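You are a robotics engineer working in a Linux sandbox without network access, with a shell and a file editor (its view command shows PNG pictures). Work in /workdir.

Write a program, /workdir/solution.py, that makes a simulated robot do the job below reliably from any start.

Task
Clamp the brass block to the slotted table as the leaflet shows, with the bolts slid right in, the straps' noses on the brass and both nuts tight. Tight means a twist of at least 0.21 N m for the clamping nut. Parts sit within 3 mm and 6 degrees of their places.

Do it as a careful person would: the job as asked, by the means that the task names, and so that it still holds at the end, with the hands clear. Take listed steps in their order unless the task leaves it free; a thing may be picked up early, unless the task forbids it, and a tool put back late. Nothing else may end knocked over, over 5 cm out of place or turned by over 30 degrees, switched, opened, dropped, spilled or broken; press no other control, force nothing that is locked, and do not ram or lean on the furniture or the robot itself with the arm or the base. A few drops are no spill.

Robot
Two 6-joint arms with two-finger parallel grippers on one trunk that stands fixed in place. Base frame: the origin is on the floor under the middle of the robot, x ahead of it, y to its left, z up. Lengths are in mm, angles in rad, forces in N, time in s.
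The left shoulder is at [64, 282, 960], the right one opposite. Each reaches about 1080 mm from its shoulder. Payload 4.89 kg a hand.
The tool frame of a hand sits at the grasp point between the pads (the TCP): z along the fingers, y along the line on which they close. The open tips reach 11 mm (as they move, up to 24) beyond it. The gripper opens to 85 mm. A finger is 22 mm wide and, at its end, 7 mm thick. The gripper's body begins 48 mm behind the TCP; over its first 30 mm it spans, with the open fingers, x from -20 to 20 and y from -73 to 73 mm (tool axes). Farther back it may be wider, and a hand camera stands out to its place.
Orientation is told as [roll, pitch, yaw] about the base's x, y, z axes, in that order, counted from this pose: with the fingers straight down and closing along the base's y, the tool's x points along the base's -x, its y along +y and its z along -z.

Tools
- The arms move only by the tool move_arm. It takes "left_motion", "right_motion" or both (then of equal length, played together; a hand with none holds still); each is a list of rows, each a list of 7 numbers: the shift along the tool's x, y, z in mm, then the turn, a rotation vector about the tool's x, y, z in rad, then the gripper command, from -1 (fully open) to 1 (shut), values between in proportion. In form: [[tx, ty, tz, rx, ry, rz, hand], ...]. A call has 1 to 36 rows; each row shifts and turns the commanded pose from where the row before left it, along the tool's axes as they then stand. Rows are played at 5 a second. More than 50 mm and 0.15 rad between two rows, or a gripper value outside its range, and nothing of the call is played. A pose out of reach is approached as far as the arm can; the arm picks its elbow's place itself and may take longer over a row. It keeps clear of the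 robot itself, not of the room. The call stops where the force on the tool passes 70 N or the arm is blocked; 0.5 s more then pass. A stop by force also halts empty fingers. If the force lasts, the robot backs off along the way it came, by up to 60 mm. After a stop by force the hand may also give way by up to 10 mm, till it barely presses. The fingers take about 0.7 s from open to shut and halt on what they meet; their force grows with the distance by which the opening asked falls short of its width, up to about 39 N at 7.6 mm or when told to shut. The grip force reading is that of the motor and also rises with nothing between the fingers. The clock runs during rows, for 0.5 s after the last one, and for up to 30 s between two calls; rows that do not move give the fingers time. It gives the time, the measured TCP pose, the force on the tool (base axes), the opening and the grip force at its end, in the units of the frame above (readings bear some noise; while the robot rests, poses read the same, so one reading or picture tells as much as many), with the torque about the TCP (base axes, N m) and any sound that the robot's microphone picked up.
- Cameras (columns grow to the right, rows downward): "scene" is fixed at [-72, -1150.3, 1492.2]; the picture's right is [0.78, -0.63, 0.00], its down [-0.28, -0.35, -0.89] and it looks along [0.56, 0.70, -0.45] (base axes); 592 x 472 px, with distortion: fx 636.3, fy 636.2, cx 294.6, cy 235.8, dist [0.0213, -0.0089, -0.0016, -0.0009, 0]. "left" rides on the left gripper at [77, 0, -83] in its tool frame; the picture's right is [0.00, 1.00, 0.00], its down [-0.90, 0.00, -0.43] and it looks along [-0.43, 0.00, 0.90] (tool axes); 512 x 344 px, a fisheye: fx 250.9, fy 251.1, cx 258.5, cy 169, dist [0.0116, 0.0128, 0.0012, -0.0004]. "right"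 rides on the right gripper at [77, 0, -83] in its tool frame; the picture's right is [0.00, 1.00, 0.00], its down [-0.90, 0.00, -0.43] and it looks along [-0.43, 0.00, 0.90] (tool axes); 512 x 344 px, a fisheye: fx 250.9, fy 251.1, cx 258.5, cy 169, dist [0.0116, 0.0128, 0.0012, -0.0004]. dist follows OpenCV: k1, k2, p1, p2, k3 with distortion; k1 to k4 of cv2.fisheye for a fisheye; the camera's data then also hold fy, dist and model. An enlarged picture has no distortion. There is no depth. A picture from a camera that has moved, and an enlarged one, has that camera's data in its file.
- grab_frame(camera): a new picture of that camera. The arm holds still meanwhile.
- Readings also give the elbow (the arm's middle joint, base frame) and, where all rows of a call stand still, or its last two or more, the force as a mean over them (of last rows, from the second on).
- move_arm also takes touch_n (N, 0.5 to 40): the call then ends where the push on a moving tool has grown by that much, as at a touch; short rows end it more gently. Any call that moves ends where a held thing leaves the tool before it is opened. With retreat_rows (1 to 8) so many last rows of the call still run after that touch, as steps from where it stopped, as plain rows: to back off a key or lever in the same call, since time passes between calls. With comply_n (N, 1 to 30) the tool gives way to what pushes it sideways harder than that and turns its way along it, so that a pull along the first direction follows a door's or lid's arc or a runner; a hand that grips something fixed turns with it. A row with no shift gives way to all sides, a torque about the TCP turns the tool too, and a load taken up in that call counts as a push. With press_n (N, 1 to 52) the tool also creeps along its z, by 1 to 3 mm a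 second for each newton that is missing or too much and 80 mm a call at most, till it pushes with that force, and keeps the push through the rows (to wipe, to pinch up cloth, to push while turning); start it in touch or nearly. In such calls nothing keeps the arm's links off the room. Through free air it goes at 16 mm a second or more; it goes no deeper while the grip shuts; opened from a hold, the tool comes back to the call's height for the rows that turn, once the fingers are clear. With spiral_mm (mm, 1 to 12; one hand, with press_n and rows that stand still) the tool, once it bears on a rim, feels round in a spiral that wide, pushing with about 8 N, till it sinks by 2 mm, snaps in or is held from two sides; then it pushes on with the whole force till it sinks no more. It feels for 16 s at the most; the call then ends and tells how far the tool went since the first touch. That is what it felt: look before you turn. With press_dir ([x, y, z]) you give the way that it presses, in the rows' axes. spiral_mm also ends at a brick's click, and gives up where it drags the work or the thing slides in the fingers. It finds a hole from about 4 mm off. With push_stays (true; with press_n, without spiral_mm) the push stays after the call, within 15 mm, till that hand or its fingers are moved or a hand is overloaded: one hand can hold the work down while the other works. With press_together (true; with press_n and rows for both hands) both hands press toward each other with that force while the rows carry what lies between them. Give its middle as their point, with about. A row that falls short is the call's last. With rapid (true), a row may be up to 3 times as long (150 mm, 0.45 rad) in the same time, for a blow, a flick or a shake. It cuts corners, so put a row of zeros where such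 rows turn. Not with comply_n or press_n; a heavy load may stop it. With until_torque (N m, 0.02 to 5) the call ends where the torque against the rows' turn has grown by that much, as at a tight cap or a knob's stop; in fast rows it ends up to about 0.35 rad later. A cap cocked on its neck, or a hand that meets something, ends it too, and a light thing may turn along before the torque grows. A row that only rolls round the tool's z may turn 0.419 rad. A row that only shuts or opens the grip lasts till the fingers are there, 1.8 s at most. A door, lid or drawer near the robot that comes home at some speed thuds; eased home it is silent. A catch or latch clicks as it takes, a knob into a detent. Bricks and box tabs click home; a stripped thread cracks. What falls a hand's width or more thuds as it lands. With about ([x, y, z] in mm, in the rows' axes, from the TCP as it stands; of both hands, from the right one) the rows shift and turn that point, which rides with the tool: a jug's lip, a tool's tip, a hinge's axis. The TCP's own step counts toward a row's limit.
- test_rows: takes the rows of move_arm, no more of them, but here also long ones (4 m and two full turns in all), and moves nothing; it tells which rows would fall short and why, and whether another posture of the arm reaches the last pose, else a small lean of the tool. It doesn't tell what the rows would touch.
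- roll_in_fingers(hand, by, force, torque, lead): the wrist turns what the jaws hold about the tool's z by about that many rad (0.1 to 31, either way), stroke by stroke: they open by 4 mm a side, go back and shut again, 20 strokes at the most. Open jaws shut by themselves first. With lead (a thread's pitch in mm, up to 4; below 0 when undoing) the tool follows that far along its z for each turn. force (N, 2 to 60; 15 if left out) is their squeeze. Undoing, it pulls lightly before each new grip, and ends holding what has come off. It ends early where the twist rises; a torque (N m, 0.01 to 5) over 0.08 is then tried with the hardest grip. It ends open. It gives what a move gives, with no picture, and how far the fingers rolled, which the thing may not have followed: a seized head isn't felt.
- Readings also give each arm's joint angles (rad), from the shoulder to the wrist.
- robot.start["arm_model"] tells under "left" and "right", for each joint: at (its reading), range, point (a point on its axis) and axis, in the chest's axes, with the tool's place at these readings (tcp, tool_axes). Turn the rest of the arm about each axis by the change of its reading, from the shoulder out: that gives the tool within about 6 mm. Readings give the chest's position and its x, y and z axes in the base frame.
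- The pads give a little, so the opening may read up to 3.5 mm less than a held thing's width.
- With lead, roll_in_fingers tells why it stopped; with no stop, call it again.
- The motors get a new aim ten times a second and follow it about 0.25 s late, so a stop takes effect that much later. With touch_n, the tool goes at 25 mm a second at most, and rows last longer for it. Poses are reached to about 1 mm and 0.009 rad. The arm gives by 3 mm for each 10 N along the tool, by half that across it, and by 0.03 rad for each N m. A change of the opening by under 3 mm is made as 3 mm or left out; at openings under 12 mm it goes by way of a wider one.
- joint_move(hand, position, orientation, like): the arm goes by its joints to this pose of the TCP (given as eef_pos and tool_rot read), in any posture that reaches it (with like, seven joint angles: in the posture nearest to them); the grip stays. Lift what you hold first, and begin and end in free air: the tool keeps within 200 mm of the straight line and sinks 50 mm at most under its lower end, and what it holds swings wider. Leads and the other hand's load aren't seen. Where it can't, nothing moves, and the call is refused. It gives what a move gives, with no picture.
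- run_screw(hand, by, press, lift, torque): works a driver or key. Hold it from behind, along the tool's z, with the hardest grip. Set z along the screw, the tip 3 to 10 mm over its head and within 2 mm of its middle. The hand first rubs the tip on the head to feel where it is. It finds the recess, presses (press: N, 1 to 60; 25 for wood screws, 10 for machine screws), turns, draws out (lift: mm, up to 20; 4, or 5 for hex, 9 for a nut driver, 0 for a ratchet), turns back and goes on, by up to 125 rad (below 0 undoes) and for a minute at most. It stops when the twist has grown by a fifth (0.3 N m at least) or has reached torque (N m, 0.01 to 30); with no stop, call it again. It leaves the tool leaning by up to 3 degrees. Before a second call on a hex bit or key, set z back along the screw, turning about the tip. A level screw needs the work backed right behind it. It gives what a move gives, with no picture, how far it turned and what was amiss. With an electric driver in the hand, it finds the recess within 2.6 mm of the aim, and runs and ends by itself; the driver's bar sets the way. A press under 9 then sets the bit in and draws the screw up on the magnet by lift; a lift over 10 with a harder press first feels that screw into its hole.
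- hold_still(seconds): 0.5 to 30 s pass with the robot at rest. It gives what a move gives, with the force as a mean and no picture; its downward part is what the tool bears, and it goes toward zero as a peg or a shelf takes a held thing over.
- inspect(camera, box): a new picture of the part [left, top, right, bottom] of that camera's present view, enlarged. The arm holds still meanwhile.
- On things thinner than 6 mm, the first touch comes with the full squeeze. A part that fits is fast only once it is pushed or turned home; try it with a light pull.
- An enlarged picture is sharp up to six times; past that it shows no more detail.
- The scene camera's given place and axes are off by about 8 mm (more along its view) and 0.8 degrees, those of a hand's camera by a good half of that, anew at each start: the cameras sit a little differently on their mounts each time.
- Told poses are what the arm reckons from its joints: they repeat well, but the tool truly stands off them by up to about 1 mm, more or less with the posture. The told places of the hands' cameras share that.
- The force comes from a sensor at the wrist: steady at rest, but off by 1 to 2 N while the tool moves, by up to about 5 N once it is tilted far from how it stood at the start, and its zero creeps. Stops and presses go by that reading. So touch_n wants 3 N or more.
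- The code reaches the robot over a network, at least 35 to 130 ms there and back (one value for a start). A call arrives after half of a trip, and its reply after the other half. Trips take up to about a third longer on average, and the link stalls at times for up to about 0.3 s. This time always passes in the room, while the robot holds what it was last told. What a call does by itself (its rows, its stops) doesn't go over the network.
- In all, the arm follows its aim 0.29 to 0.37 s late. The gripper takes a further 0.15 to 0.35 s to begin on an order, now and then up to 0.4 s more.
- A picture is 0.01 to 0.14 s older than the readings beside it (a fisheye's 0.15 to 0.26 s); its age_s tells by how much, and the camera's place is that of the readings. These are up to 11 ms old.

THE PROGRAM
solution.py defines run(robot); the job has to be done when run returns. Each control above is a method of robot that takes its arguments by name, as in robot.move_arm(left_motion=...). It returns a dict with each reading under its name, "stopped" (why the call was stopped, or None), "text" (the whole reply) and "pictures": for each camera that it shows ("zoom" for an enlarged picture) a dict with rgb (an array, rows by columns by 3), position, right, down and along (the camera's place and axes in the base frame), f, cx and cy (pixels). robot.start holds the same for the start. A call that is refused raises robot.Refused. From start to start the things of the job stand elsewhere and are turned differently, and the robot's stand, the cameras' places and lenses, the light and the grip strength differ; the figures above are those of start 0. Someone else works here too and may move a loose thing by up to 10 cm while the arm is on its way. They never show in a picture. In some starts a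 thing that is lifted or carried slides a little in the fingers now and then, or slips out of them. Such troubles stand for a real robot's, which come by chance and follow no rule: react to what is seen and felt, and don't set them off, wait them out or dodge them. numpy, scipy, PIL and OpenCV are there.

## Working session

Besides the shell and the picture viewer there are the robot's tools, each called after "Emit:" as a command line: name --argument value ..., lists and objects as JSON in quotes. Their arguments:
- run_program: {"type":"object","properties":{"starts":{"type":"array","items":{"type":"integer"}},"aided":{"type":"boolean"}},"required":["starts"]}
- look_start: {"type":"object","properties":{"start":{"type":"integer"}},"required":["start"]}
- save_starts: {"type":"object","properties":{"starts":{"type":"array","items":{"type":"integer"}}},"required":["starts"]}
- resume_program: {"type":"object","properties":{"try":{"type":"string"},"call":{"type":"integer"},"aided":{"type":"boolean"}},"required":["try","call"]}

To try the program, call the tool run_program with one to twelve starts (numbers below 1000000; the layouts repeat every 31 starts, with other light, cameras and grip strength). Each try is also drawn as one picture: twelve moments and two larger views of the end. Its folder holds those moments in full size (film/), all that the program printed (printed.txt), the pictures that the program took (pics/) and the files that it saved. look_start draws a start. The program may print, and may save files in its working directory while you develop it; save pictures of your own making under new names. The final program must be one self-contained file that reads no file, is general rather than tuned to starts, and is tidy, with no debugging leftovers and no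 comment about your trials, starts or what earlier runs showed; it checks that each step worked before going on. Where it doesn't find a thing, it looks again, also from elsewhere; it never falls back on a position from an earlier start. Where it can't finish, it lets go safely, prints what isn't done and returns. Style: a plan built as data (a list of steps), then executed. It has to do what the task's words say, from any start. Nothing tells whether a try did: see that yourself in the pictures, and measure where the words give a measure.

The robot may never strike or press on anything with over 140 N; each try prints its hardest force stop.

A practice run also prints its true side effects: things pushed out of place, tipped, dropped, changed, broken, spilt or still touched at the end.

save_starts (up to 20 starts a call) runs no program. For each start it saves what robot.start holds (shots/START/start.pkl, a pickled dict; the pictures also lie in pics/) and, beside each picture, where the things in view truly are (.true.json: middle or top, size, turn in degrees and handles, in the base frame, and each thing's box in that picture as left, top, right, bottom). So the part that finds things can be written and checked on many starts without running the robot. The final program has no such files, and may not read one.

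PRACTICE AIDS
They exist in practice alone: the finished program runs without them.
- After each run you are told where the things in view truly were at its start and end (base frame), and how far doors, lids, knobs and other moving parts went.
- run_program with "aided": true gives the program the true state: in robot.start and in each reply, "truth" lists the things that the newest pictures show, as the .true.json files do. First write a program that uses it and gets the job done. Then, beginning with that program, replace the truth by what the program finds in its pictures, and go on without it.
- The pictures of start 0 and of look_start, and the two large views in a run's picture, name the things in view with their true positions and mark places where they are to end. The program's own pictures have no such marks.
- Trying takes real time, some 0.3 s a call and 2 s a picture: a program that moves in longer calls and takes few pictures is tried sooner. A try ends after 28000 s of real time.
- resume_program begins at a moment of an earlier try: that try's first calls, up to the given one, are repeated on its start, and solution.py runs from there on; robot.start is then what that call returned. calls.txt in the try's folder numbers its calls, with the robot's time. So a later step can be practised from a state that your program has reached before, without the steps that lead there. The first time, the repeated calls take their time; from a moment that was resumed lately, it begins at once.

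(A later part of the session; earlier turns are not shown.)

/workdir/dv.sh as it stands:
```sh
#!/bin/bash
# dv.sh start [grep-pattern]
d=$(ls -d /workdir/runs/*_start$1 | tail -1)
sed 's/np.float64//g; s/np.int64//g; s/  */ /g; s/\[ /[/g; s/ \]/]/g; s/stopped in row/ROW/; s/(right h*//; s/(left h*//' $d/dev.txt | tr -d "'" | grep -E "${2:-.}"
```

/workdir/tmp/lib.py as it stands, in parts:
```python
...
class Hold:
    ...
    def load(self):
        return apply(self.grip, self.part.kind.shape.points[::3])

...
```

Emit:
run_program --starts '[39,40]'

```text
start 39: the program ran to its end; ended at 1732 s after 835 calls; force stops 0; side effects: none; picture: runs/026_start39/film.png
truly, at the start (base frame, mm): slotted table middle [772.0, -202.0, 797.0], turned -99.0 degrees; nest plate middle [859.0, 318.0, 794.0], turned -73.0 degrees; brass block middle [731.0, 298.0, 796.0], turned -104.0 degrees; slot bolt middle [792.0, 73.0, 818.0], turned -90.0 degrees; heel block middle [852.0, 73.0, 805.0], turned -90.0 degrees; strap clamp middle [757.0, 161.0, 794.0], turned 90.0 degrees; slot bolt middle [790.0, -31.0, 818.0], turned -152.0 degrees; heel block middle [852.0, 7.0, 805.0], turned -90.0 degrees; strap clamp middle [827.0, 152.0, 794.0], turned -90.0 degrees; clamping nut middle [691.0, 119.0, 789.0], turned -94.0 degrees; clamping nut middle [732.0, 7.0, 795.0], turned -90.0 degrees; clamp set board middle [792.0, 135.0, 787.0], turned -90.0 degrees
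truly, at the end (base frame, mm): slotted table middle [772.0, -202.0, 797.0], turned -99.0 degrees; nest plate middle [772.0, -202.0, 813.0], turned 81.0 degrees; brass block middle [772.0, -202.0, 824.0], turned 81.0 degrees; slot bolt middle [763.0, -251.0, 824.0], turned -100.0 degrees; heel block middle [759.0, -282.0, 817.0], turned 80.0 degrees; strap clamp middle [781.0, -148.0, 836.0], turned 82.0 degrees; slot bolt middle [779.0, -153.0, 824.0], turned 80.0 degrees; heel block middle [786.0, -121.0, 817.0], turned 80.0 degrees; strap clamp middle [835.0, -62.0, 789.0], turned 144.0 degrees; clamping nut middle [691.0, 119.0, 789.0], turned -94.0 degrees; clamping nut middle [732.0, 7.0, 795.0], turned -90.0 degrees; leaflet middle [779.0, -567.0, 913.0], turned -90.0 degrees; large screwdriver middle [794.0, 592.0, 792.0], turned -112.0 degrees
truly, parts that move: drill lever turns from 0 (shut) to 72 (open) degrees: -0 at the start, -0 to -0 on the way, -0 at the end; drill switch turns from 0 (shut) to 24 (open) degrees: 0 at the start, 0 to 0 on the way, 0 at the end; digital scale tare button slides from 0 (shut) to 2 (open) mm: -0 at the start, -0 to -0 on the way, -0 at the end; table clamp screw turns from 0 (shut) to 360 (open) degrees: 0 at the start, 0 to 0 on the way, 0 at the end
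Trying again to slide the first bolt in: dev drop.
Trying again to lay the brass in the nest: dev drop.
Trying again to stand the first heel block at its marks: dev drop.
Trying again to lay the first strap on: dev drop.
Trying again to stand the first heel block at its marks: the heel block is not where it was.
Trying again to lay the second strap on: no strap clamp can be gripped where it lies.
Trying again to lay the second strap on: no strap clamp can be gripped where it lies.
Trying again to lay the second strap on: no strap clamp can be gripped where it lies.
Trying again to lay the second strap on: no strap clamp can be gripped where it lies.
Trying again to lay the second strap on: no strap clamp can be gripped where it lies.
Trying again to lay the second strap on: no strap clamp can be gripped where it lies.
Trying again to lay the second strap on: no strap clamp can be gripped where it lies.
Trying again to lay the second strap on: no strap clamp can be gripped where it lies.
Trying again to lay the second strap on: no strap clamp can be gripped where it lies.
Trying again to lay the second strap on: no strap clamp can be gripped where it lies.
Trying again to lay the second strap on: no strap clamp can be gripped where it lies.
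Trying again to lay the second strap on: no strap clamp can be gripped where it lies.
Trying again to lay the second strap on: no strap clamp can be gripped where it lies.
Trying again to lay the second strap on: no strap clamp can be gripped where it lies.
Giving up: no attempt to lay the second strap on has worked.
Not done: lay the second strap on; screw the first nut tight; screw the second nut tight.

start 40: the program ran to its end; ended at 1723 s after 562 calls; force stops 0; side effects: none; picture: runs/026_start40/film.png
truly, at the start (base frame, mm): slotted table middle [855.0, -317.0, 797.0], turned -84.0 degrees; nest plate middle [858.0, 138.0, 796.0], turned 85.0 degrees; brass block middle [771.0, 196.0, 795.0], turned -66.0 degrees; slot bolt middle [834.0, -40.0, 818.0], turned -88.0 degrees; heel block middle [894.0, -38.0, 805.0], turned -88.0 degrees; strap clamp middle [796.0, 47.0, 794.0], turned 92.0 degrees; slot bolt middle [837.0, -106.0, 818.0], turned -88.0 degrees; heel block middle [902.0, -137.0, 803.0], turned 17.0 degrees; strap clamp middle [867.0, 41.0, 794.0], turned -88.0 degrees; clamping nut middle [791.0, -15.0, 795.0], turned 2.0 degrees; clamping nut middle [791.0, -146.0, 795.0], turned -57.0 degrees; clamp set board middle [832.0, 22.0, 787.0], turned -88.0 degrees
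truly, at the end (base frame, mm): slotted table middle [855.0, -317.0, 797.0], turned -84.0 degrees; nest plate middle [858.0, 138.0, 796.0], turned 85.0 degrees; brass block middle [771.0, 196.0, 795.0], turned -66.0 degrees; slot bolt middle [866.0, -105.0, 797.0], turned 118.0 degrees; heel block middle [894.0, -38.0, 805.0], turned -88.0 degrees; strap clamp middle [796.0, 47.0, 794.0], turned 92.0 degrees; slot bolt middle [851.0, -267.0, 824.0], turned -84.0 degrees; heel block middle [918.0, -157.0, 795.0], turned 6.0 degrees; strap clamp middle [867.0, 41.0, 794.0], turned -88.0 degrees; clamping nut middle [791.0, -15.0, 795.0], turned 2.0 degrees; clamping nut middle [791.0, -146.0, 795.0], turned -57.0 degrees; tailstock handwheel middle [826.0, 612.0, 883.0], turned to -0.0 degrees (shut 0.0, open 360.0); feed handwheel middle [762.0, 629.0, 815.0], turned to 0.0 degrees (shut 0.0, open 360.0); large screwdriver middle [844.0, 492.0, 792.0], turned -112.0 degrees
truly, parts that move: tailstock handwheel turns from 0 (shut) to 360 (open) degrees: -0 at the start, -0 to -0 on the way, -0 at the end; feed handwheel turns from 0 (shut) to 360 (open) degrees: 0 at the start, 0 to 0 on the way, 0 at the end; digital scale tare button slides from 0 (shut) to 2 (open) mm: -0 at the start, -0 to -0 on the way, -0 at the end; drill switch turns from 0 (shut) to 24 (open) degrees: 0 at the start, 0 to 0 on the way, 0 at the end; drill lever turns from 0 (shut) to 72 (open) degrees: -0 at the start, -0 to -0 on the way, -0 at the end; table clamp screw turns from 0 (shut) to 360 (open) degrees: 0 at the start, 0 to 0 on the way, 0 at the end
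Trying again to slide the second bolt in: dev drop.
Trying again to slide the second bolt in: the slot bolt is not where it was.
Trying again to slide the second bolt in: the slot bolt is not where it was.
Trying again to slide the second bolt in: no slot bolt is to be seen.
Trying again to slide the second bolt in: no slot bolt is to be seen.
Trying again to slide the second bolt in: no slot bolt is to be seen.
Trying again to slide the second bolt in: no slot bolt is to be seen.
Trying again to slide the second bolt in: no slot bolt is to be seen.
Trying again to slide the second bolt in: no slot bolt is to be seen.
Trying again to slide the second bolt in: no slot bolt is to be seen.
Trying again to slide the second bolt in: no slot bolt is to be seen.
Trying again to slide the second bolt in: no slot bolt is to be seen.
Trying again to slide the second bolt in: no slot bolt is to be seen.
Trying again to slide the second bolt in: no slot bolt is to be seen.
Giving up: no attempt to slide the second bolt in has worked.
Not done: slide the second bolt in; set the nest plate on the pins; lay the brass in the nest; stand the first heel block at its marks; stand the second heel block at its marks; lay the first strap on; lay the second strap on; screw the first nut tight; screw the second nut tight.
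```

```bash
cd /workdir; ./dv.sh 40 '^(==|!!| found| from_| any| resting|cpu)' | cut -c1-230 | sed -n '4,22p'; ./dv.sh 39 '^(==|!!| found| from_| any| resting|cpu)' | cut -c1-200 | head -62; python3 -c "
import pickle
for s in (39,40): print(len(pickle.load(open('/workdir/runs/026_start%d/log.pkl'%s,'rb'))))"
```

```text
 from_rest (0.0, right, final, [850. -266. 795.] up 1.0, slant 0, 7, 21)
== slide the second bolt in call 93 t 194.0
 resting v24 0.78/0.66 at [834.25 -38.84 789.55] moved [-0.03 -0.02 -0.01] [0. 0. 0.05]
 from_rest (2.1, right, final, [860. -365. 795.] up 1.0, slant 23, 7, 21)
!! DEVDROP slot bolt [849. -196. 927.]
!! TROUBLE dev drop call 115
== slide the second bolt in call 133 t 274.3
 found 0 [(ne, [859. 139. 796.], (1.0)), (he, [895. -37. 803.], (1.0)), (he, [902. -136. 802.], (1.0)), (br, [772. 197. 794.], (1.0)), (st, [867. 42. 793.], (1.0)), (st, [797. 48. 793.], (1.0)), (cl, [791. -14. 794.], (1.0)), (cl,
 found 1 [(ne, [859. 139. 796.], (1.0)), (he, [895. -37. 803.], (1.0)), (he, [902. -136. 802.], (1.0)), (br, [772. 197. 794.], (1.0)), (st, [867. 42. 793.], (1.0)), (st, [797. 48. 793.], (1.0)), (cl, [791. -14. 794.], (1.0)), (cl,
 found 0 [(ne, [858. 140. 796.], (1.0)), (he, [895. -36. 803.], (1.0)), (he, [919. -156. 794.], (-0.0)), (br, [771. 197. 794.], (1.0)), (st, [797. 49. 793.], (1.0)), (st, [867. 42. 793.], (1.0)), (cl, [791. -14. 794.], (1.0)), (cl
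 found 0 [(ne, [858. 140. 796.], (1.0)), (he, [895. -36. 803.], (1.0)), (he, [919. -156. 794.], (-0.0)), (br, [771. 197. 794.], (1.0)), (st, [797. 49. 793.], (1.0)), (st, [867. 42. 793.], (1.0)), (cl, [791. -14. 794.], (1.0)), (cl
 found 0 [(ne, [858. 140. 796.], (1.0)), (he, [895. -36. 803.], (1.0)), (he, [919. -156. 794.], (-0.0)), (br, [771. 197. 794.], (1.0)), (st, [797. 49. 793.], (1.0)), (st, [867. 42. 793.], (1.0)), (cl, [791. -14. 794.], (1.0)), (cl
 found 1 [(ne, [858. 140. 796.], (1.0)), (he, [895. -36. 803.], (1.0)), (he, [919. -156. 794.], (-0.0)), (br, [771. 197. 794.], (1.0)), (st, [797. 49. 793.], (1.0)), (st, [867. 42. 793.], (1.0)), (cl, [791. -14. 794.], (1.0)), (cl
 found 0 [(ne, [858. 140. 796.], (1.0)), (he, [895. -36. 803.], (1.0)), (he, [919. -156. 794.], (-0.0)), (br, [771. 197. 794.], (1.0)), (st, [797. 49. 793.], (1.0)), (st, [867. 42. 793.], (1.0)), (cl, [791. -14. 794.], (1.0)), (cl
 found 1 [(ne, [858. 140. 796.], (1.0)), (he, [895. -36. 803.], (1.0)), (he, [919. -156. 794.], (-0.0)), (br, [771. 197. 794.], (1.0)), (st, [797. 49. 793.], (1.0)), (st, [867. 42. 793.], (1.0)), (cl, [791. -14. 794.], (1.0)), (cl
 found 0 [(ne, [858. 139. 795.], (1.0)), (he, [917. -156. 796.], (-0.0)), (he, [894. -37. 804.], (1.0)), (br, [771. 197. 794.], (1.0)), (st, [867. 42. 793.], (1.0)), (st, [796. 48. 793.], (1.0)), (cl, [790. -15. 795.], (1.0)), (cl
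 found 0 [(ne, [858. 139. 795.], (1.0)), (he, [917. -156. 796.], (-0.0)), (he, [894. -37. 804.], (1.0)), (br, [771. 197. 794.], (1.0)), (st, [867. 42. 793.], (1.0)), (st, [796. 48. 793.], (1.0)), (cl, [790. -15. 795.], (1.0)), (cl
!! TROUBLE the slot bolt is not where it was call 242
== slide the second bolt in call 242 t 636.5
 found 0 [(ne, [859. 318. 795.], (1.0)), (he, [852. 73. 805.], (1.0)), (he, [852. 7. 804.], (1.0)), (br, [731. 298. 796.], (1.0)), (st, [757. 162. 794.], (1.0)), (st, [827. 153. 794.], (1.0)), (cl, [6
== slide the first bolt in call 63 t 106.4
 resting v18 0.79/0.67 at [790.04 -30.98 788.95] moved [0. 0.01 0.] [0. -0. 0.04]
 from_rest (0.0, right, final, [780. -153. 794.] up 1.0, slant 0, 7, 21)
!! DEVDROP slot bolt [790. -86. 932.]
!! TROUBLE dev drop call 86
== slide the first bolt in call 86 t 171.8
 found 0 [(ne, [859. 318. 795.], (1.0)), (he, [852. 73. 805.], (1.0)), (he, [852. 7. 804.], (1.0)), (br, [731. 298. 796.], (1.0)), (st, [757. 162. 794.], (1.0)), (st, [827. 153. 794.], (1.0)), (cl, [6
 found 1 [(ne, [859. 318. 795.], (1.0)), (he, [852. 73. 805.], (1.0)), (he, [852. 7. 804.], (1.0)), (br, [731. 298. 796.], (1.0)), (st, [757. 162. 794.], (1.0)), (st, [827. 153. 794.], (1.0)), (cl, [6
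 resting v24 0.45/0.32 at [826.48 -60.55 792.89] moved [-0.22 -0.18 -0.] [0. 0. -0.19]
 from_rest (10.9, left, stage, [700. -74. 780.] up 1.0, slant 45, 7, 21)
== slide the first bolt in call 127 t 272.3
 resting v30 0.80/0.73 at [700.12 -73.99 779.95] moved [0.01 0.06 0.] [-0. -0. 0.05]
 from_rest (0.0, right, final, [780. -153. 794.] up 1.0, slant 0, 7, 21)
== slide the second bolt in call 158 t 332.8
 resting v36 0.80/0.73 at [792.03 72.87 788.94] moved [-0.05 0.03 -0.] [-0. -0. 0.09]
 from_rest (1.2, right, final, [763. -251. 794.] up 1.0, slant 15, 7, 21)
== set the nest plate on the pins call 188 t 390.9
 resting v42 0.62/0.49 at [859.58 317.45 787.83] moved [0.21 -0.03 0.] [-0.05 0.21 -0.03]
 from_rest (5.7, left, final, [772. -202. 806.] up 1.0, slant 23, 54, 68)
== lay the brass in the nest call 220 t 454.5
 resting v48 0.71/0.55 at [731.12 298.44 795.79] moved [-0.11 0.04 -0.] [-0. 0. -0.08]
 from_rest (4.6, right, final, [772. -202. 824.] up 1.0, slant 23, 44, 58)
!! DEVDROP brass block [740. 186. 918.]
!! TROUBLE dev drop call 245
== lay the brass in the nest call 263 t 542.7
 found 0 [(he, [852. 73. 805.], (1.0)), (he, [852. 7. 804.], (1.0)), (br, [683. 215. 792.], (1.0)), (st, [757. 162. 794.], (1.0)), (st, [827. 153. 794.], (1.0)), (cl, [691. 119. 789.], (1.0)), (cl, [7
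 found 1 [(he, [852. 73. 805.], (1.0)), (he, [852. 7. 804.], (1.0)), (br, [683. 215. 792.], (1.0)), (st, [757. 162. 794.], (1.0)), (st, [827. 153. 794.], (1.0)), (cl, [691. 119. 789.], (1.0)), (cl, [7
 resting v60 0.67/0.37 at [682.46 215.43 793.7] moved [-0.29 -0.31 -0.] [0.02 0.23 0.14]
 from_rest (4.8, right, final, [772. -202. 824.] up 1.0, slant 23, 44, 51)
== stand the first heel block at its marks call 301 t 613.5
 resting v66 0.84/0.73 at [852.05 7.14 793.94] moved [-0.11 0.05 -0.] [-0. -0. 0.02]
 from_rest (1.0, right, final, [785. -121. 806.] up 1.0, slant 0, 30, 44)
!! DEVDROP heel block [798. -97. 922.]
!! TROUBLE dev drop call 324
== stand the first heel block at its marks call 342 t 691.4
 found 0 [(he, [852. 73. 805.], (1.0)), (he, [838. -52. 794.], (-1.0)), (st, [757. 162. 794.], (1.0)), (st, [827. 153. 794.], (1.0)), (cl, [691. 119. 789.], (1.0)), (cl, [732. 7. 795.], (1.0))]
 found 1 [(he, [852. 73. 805.], (1.0)), (he, [838. -52. 794.], (-1.0)), (st, [757. 162. 794.], (1.0)), (st, [827. 153. 794.], (1.0)), (cl, [691. 119. 789.], (1.0)), (cl, [732. 7. 795.], (1.0))]
 resting v78 0.68/0.62 at [838.26 -51.97 804.55] moved [0.28 0.1 0.] [0. -0. -0.08]
 from_rest (14.6, left, stage, [751. 65. 799.] up 0.0, slant 135, 30, 44)
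== stand the first heel block at its marks call 383 t 784.4
 resting v84 0.80/0.71 at [751.93 63.95 798.82] moved [0.04 0.05 0.01] [0. -0. 0.03]
 from_rest (6.1, left, stage, [756. 74. 793.] up 1.0, slant 45, 30, 44)
== stand the first heel block at its marks call 416 t 861.9
 resting v90 0.81/0.66 at [755.94 73.17 792.7] moved [-0.13 0.14 0.] [-0. -0. 0.02]
 from_rest (0.1, right, final, [785. -121. 806.] up 1.0, slant 0, 30, 44)
== stand the second heel block at its marks call 446 t 918.3
 resting v96 0.76/0.69 at [852.39 73.21 793.95] moved [-0.03 -0.01 0.] [0. -0. -0.04]
 from_rest (4.1, right, final, [758. -283. 806.] up 1.0, slant 15, 30, 44)
== lay the first strap on call 478 t 988.7
 resting v102 0.62/0.50 at [827.51 157.33 788.94] moved [-0.25 -0.02 -0.] [-0. -0. -0.06]
 from_rest (3.4, right, final, [780. -153. 831.] up 1.0, slant 23, 24, 38)
!! DEVDROP strap clamp [790. -91. 942.]
!! TROUBLE dev drop call 504
== stand the first heel block at its marks call 522 t 1085.3
!! TROUBLE the heel block is not where it was call 534
== stand the first heel block at its marks call 534 t 1107.8
 found 0 [(he, False, False), (st, [757. 162. 794.], (1.0)), (st, [836. -64. 787.], (1.0)), (cl, [691. 119. 789.], (1.0)), (cl, [732. 7. 795.], (1.0))]
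 found 1 [(he, False, False), (st, [757. 162. 794.], (1.0)), (st, [836. -64. 787.], (1.0)), (cl, [691. 119. 789.], (1.0)), (cl, [732. 7. 795.], (1.0))]
 found 0 [(he, False, False), (st, [835. -62. 789.], (1.0)), (st, [757. 162. 793.], (1.0)), (cl, [732. 7. 795.], (1.0)), (cl, [691. 119. 788.], (1.0))]
 found 0 [(he, False, False), (st, [835. -62. 789.], (1.0)), (st, [757. 162. 793.], (1.0)), (cl, [732. 7. 795.], (1.0)), (cl, [691. 119. 788.], (1.0))]
 found 0 [(he, False, False), (st, [835. -62. 789.], (1.0)), (st, [757. 162. 793.], (1.0)), (cl, [732. 7. 795.], (1.0)), (cl, [691. 119. 788.], (1.0))]
202
167
```

```bash
cd /workdir && ls && wc -l src/*
```

```text
__pycache__
base.py
build.sh
dv.sh
ed.py
geomfit.py
gf2.py
mont.py
off.py
pics
runs
shots
solution.py
src
start0
t1.py
t2.py
t3.py
t4.py
t5.py
t6.py
t7.py
t8.py
t9.py
tl.py
tmp
tru.py
vw.py
   208 src/00_head.py
   130 src/10_shapes.py
   222 src/20_vision.py
   213 src/25_finding.py
   248 src/30_arm.py
   285 src/40_scene.py
   158 src/50_planning.py
   460 src/60_job.py
    16 src/97_drop.txt
    97 src/98_dev.py
     4 src/99_a.py
    20 src/99_d.py
    27 src/99_n.py
    12 src/99_r.py
    28 src/99_rd.py
    22 src/99_s2.py
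    15 src/99_survey.py
    31 src/99_t.py
  2196 total
```

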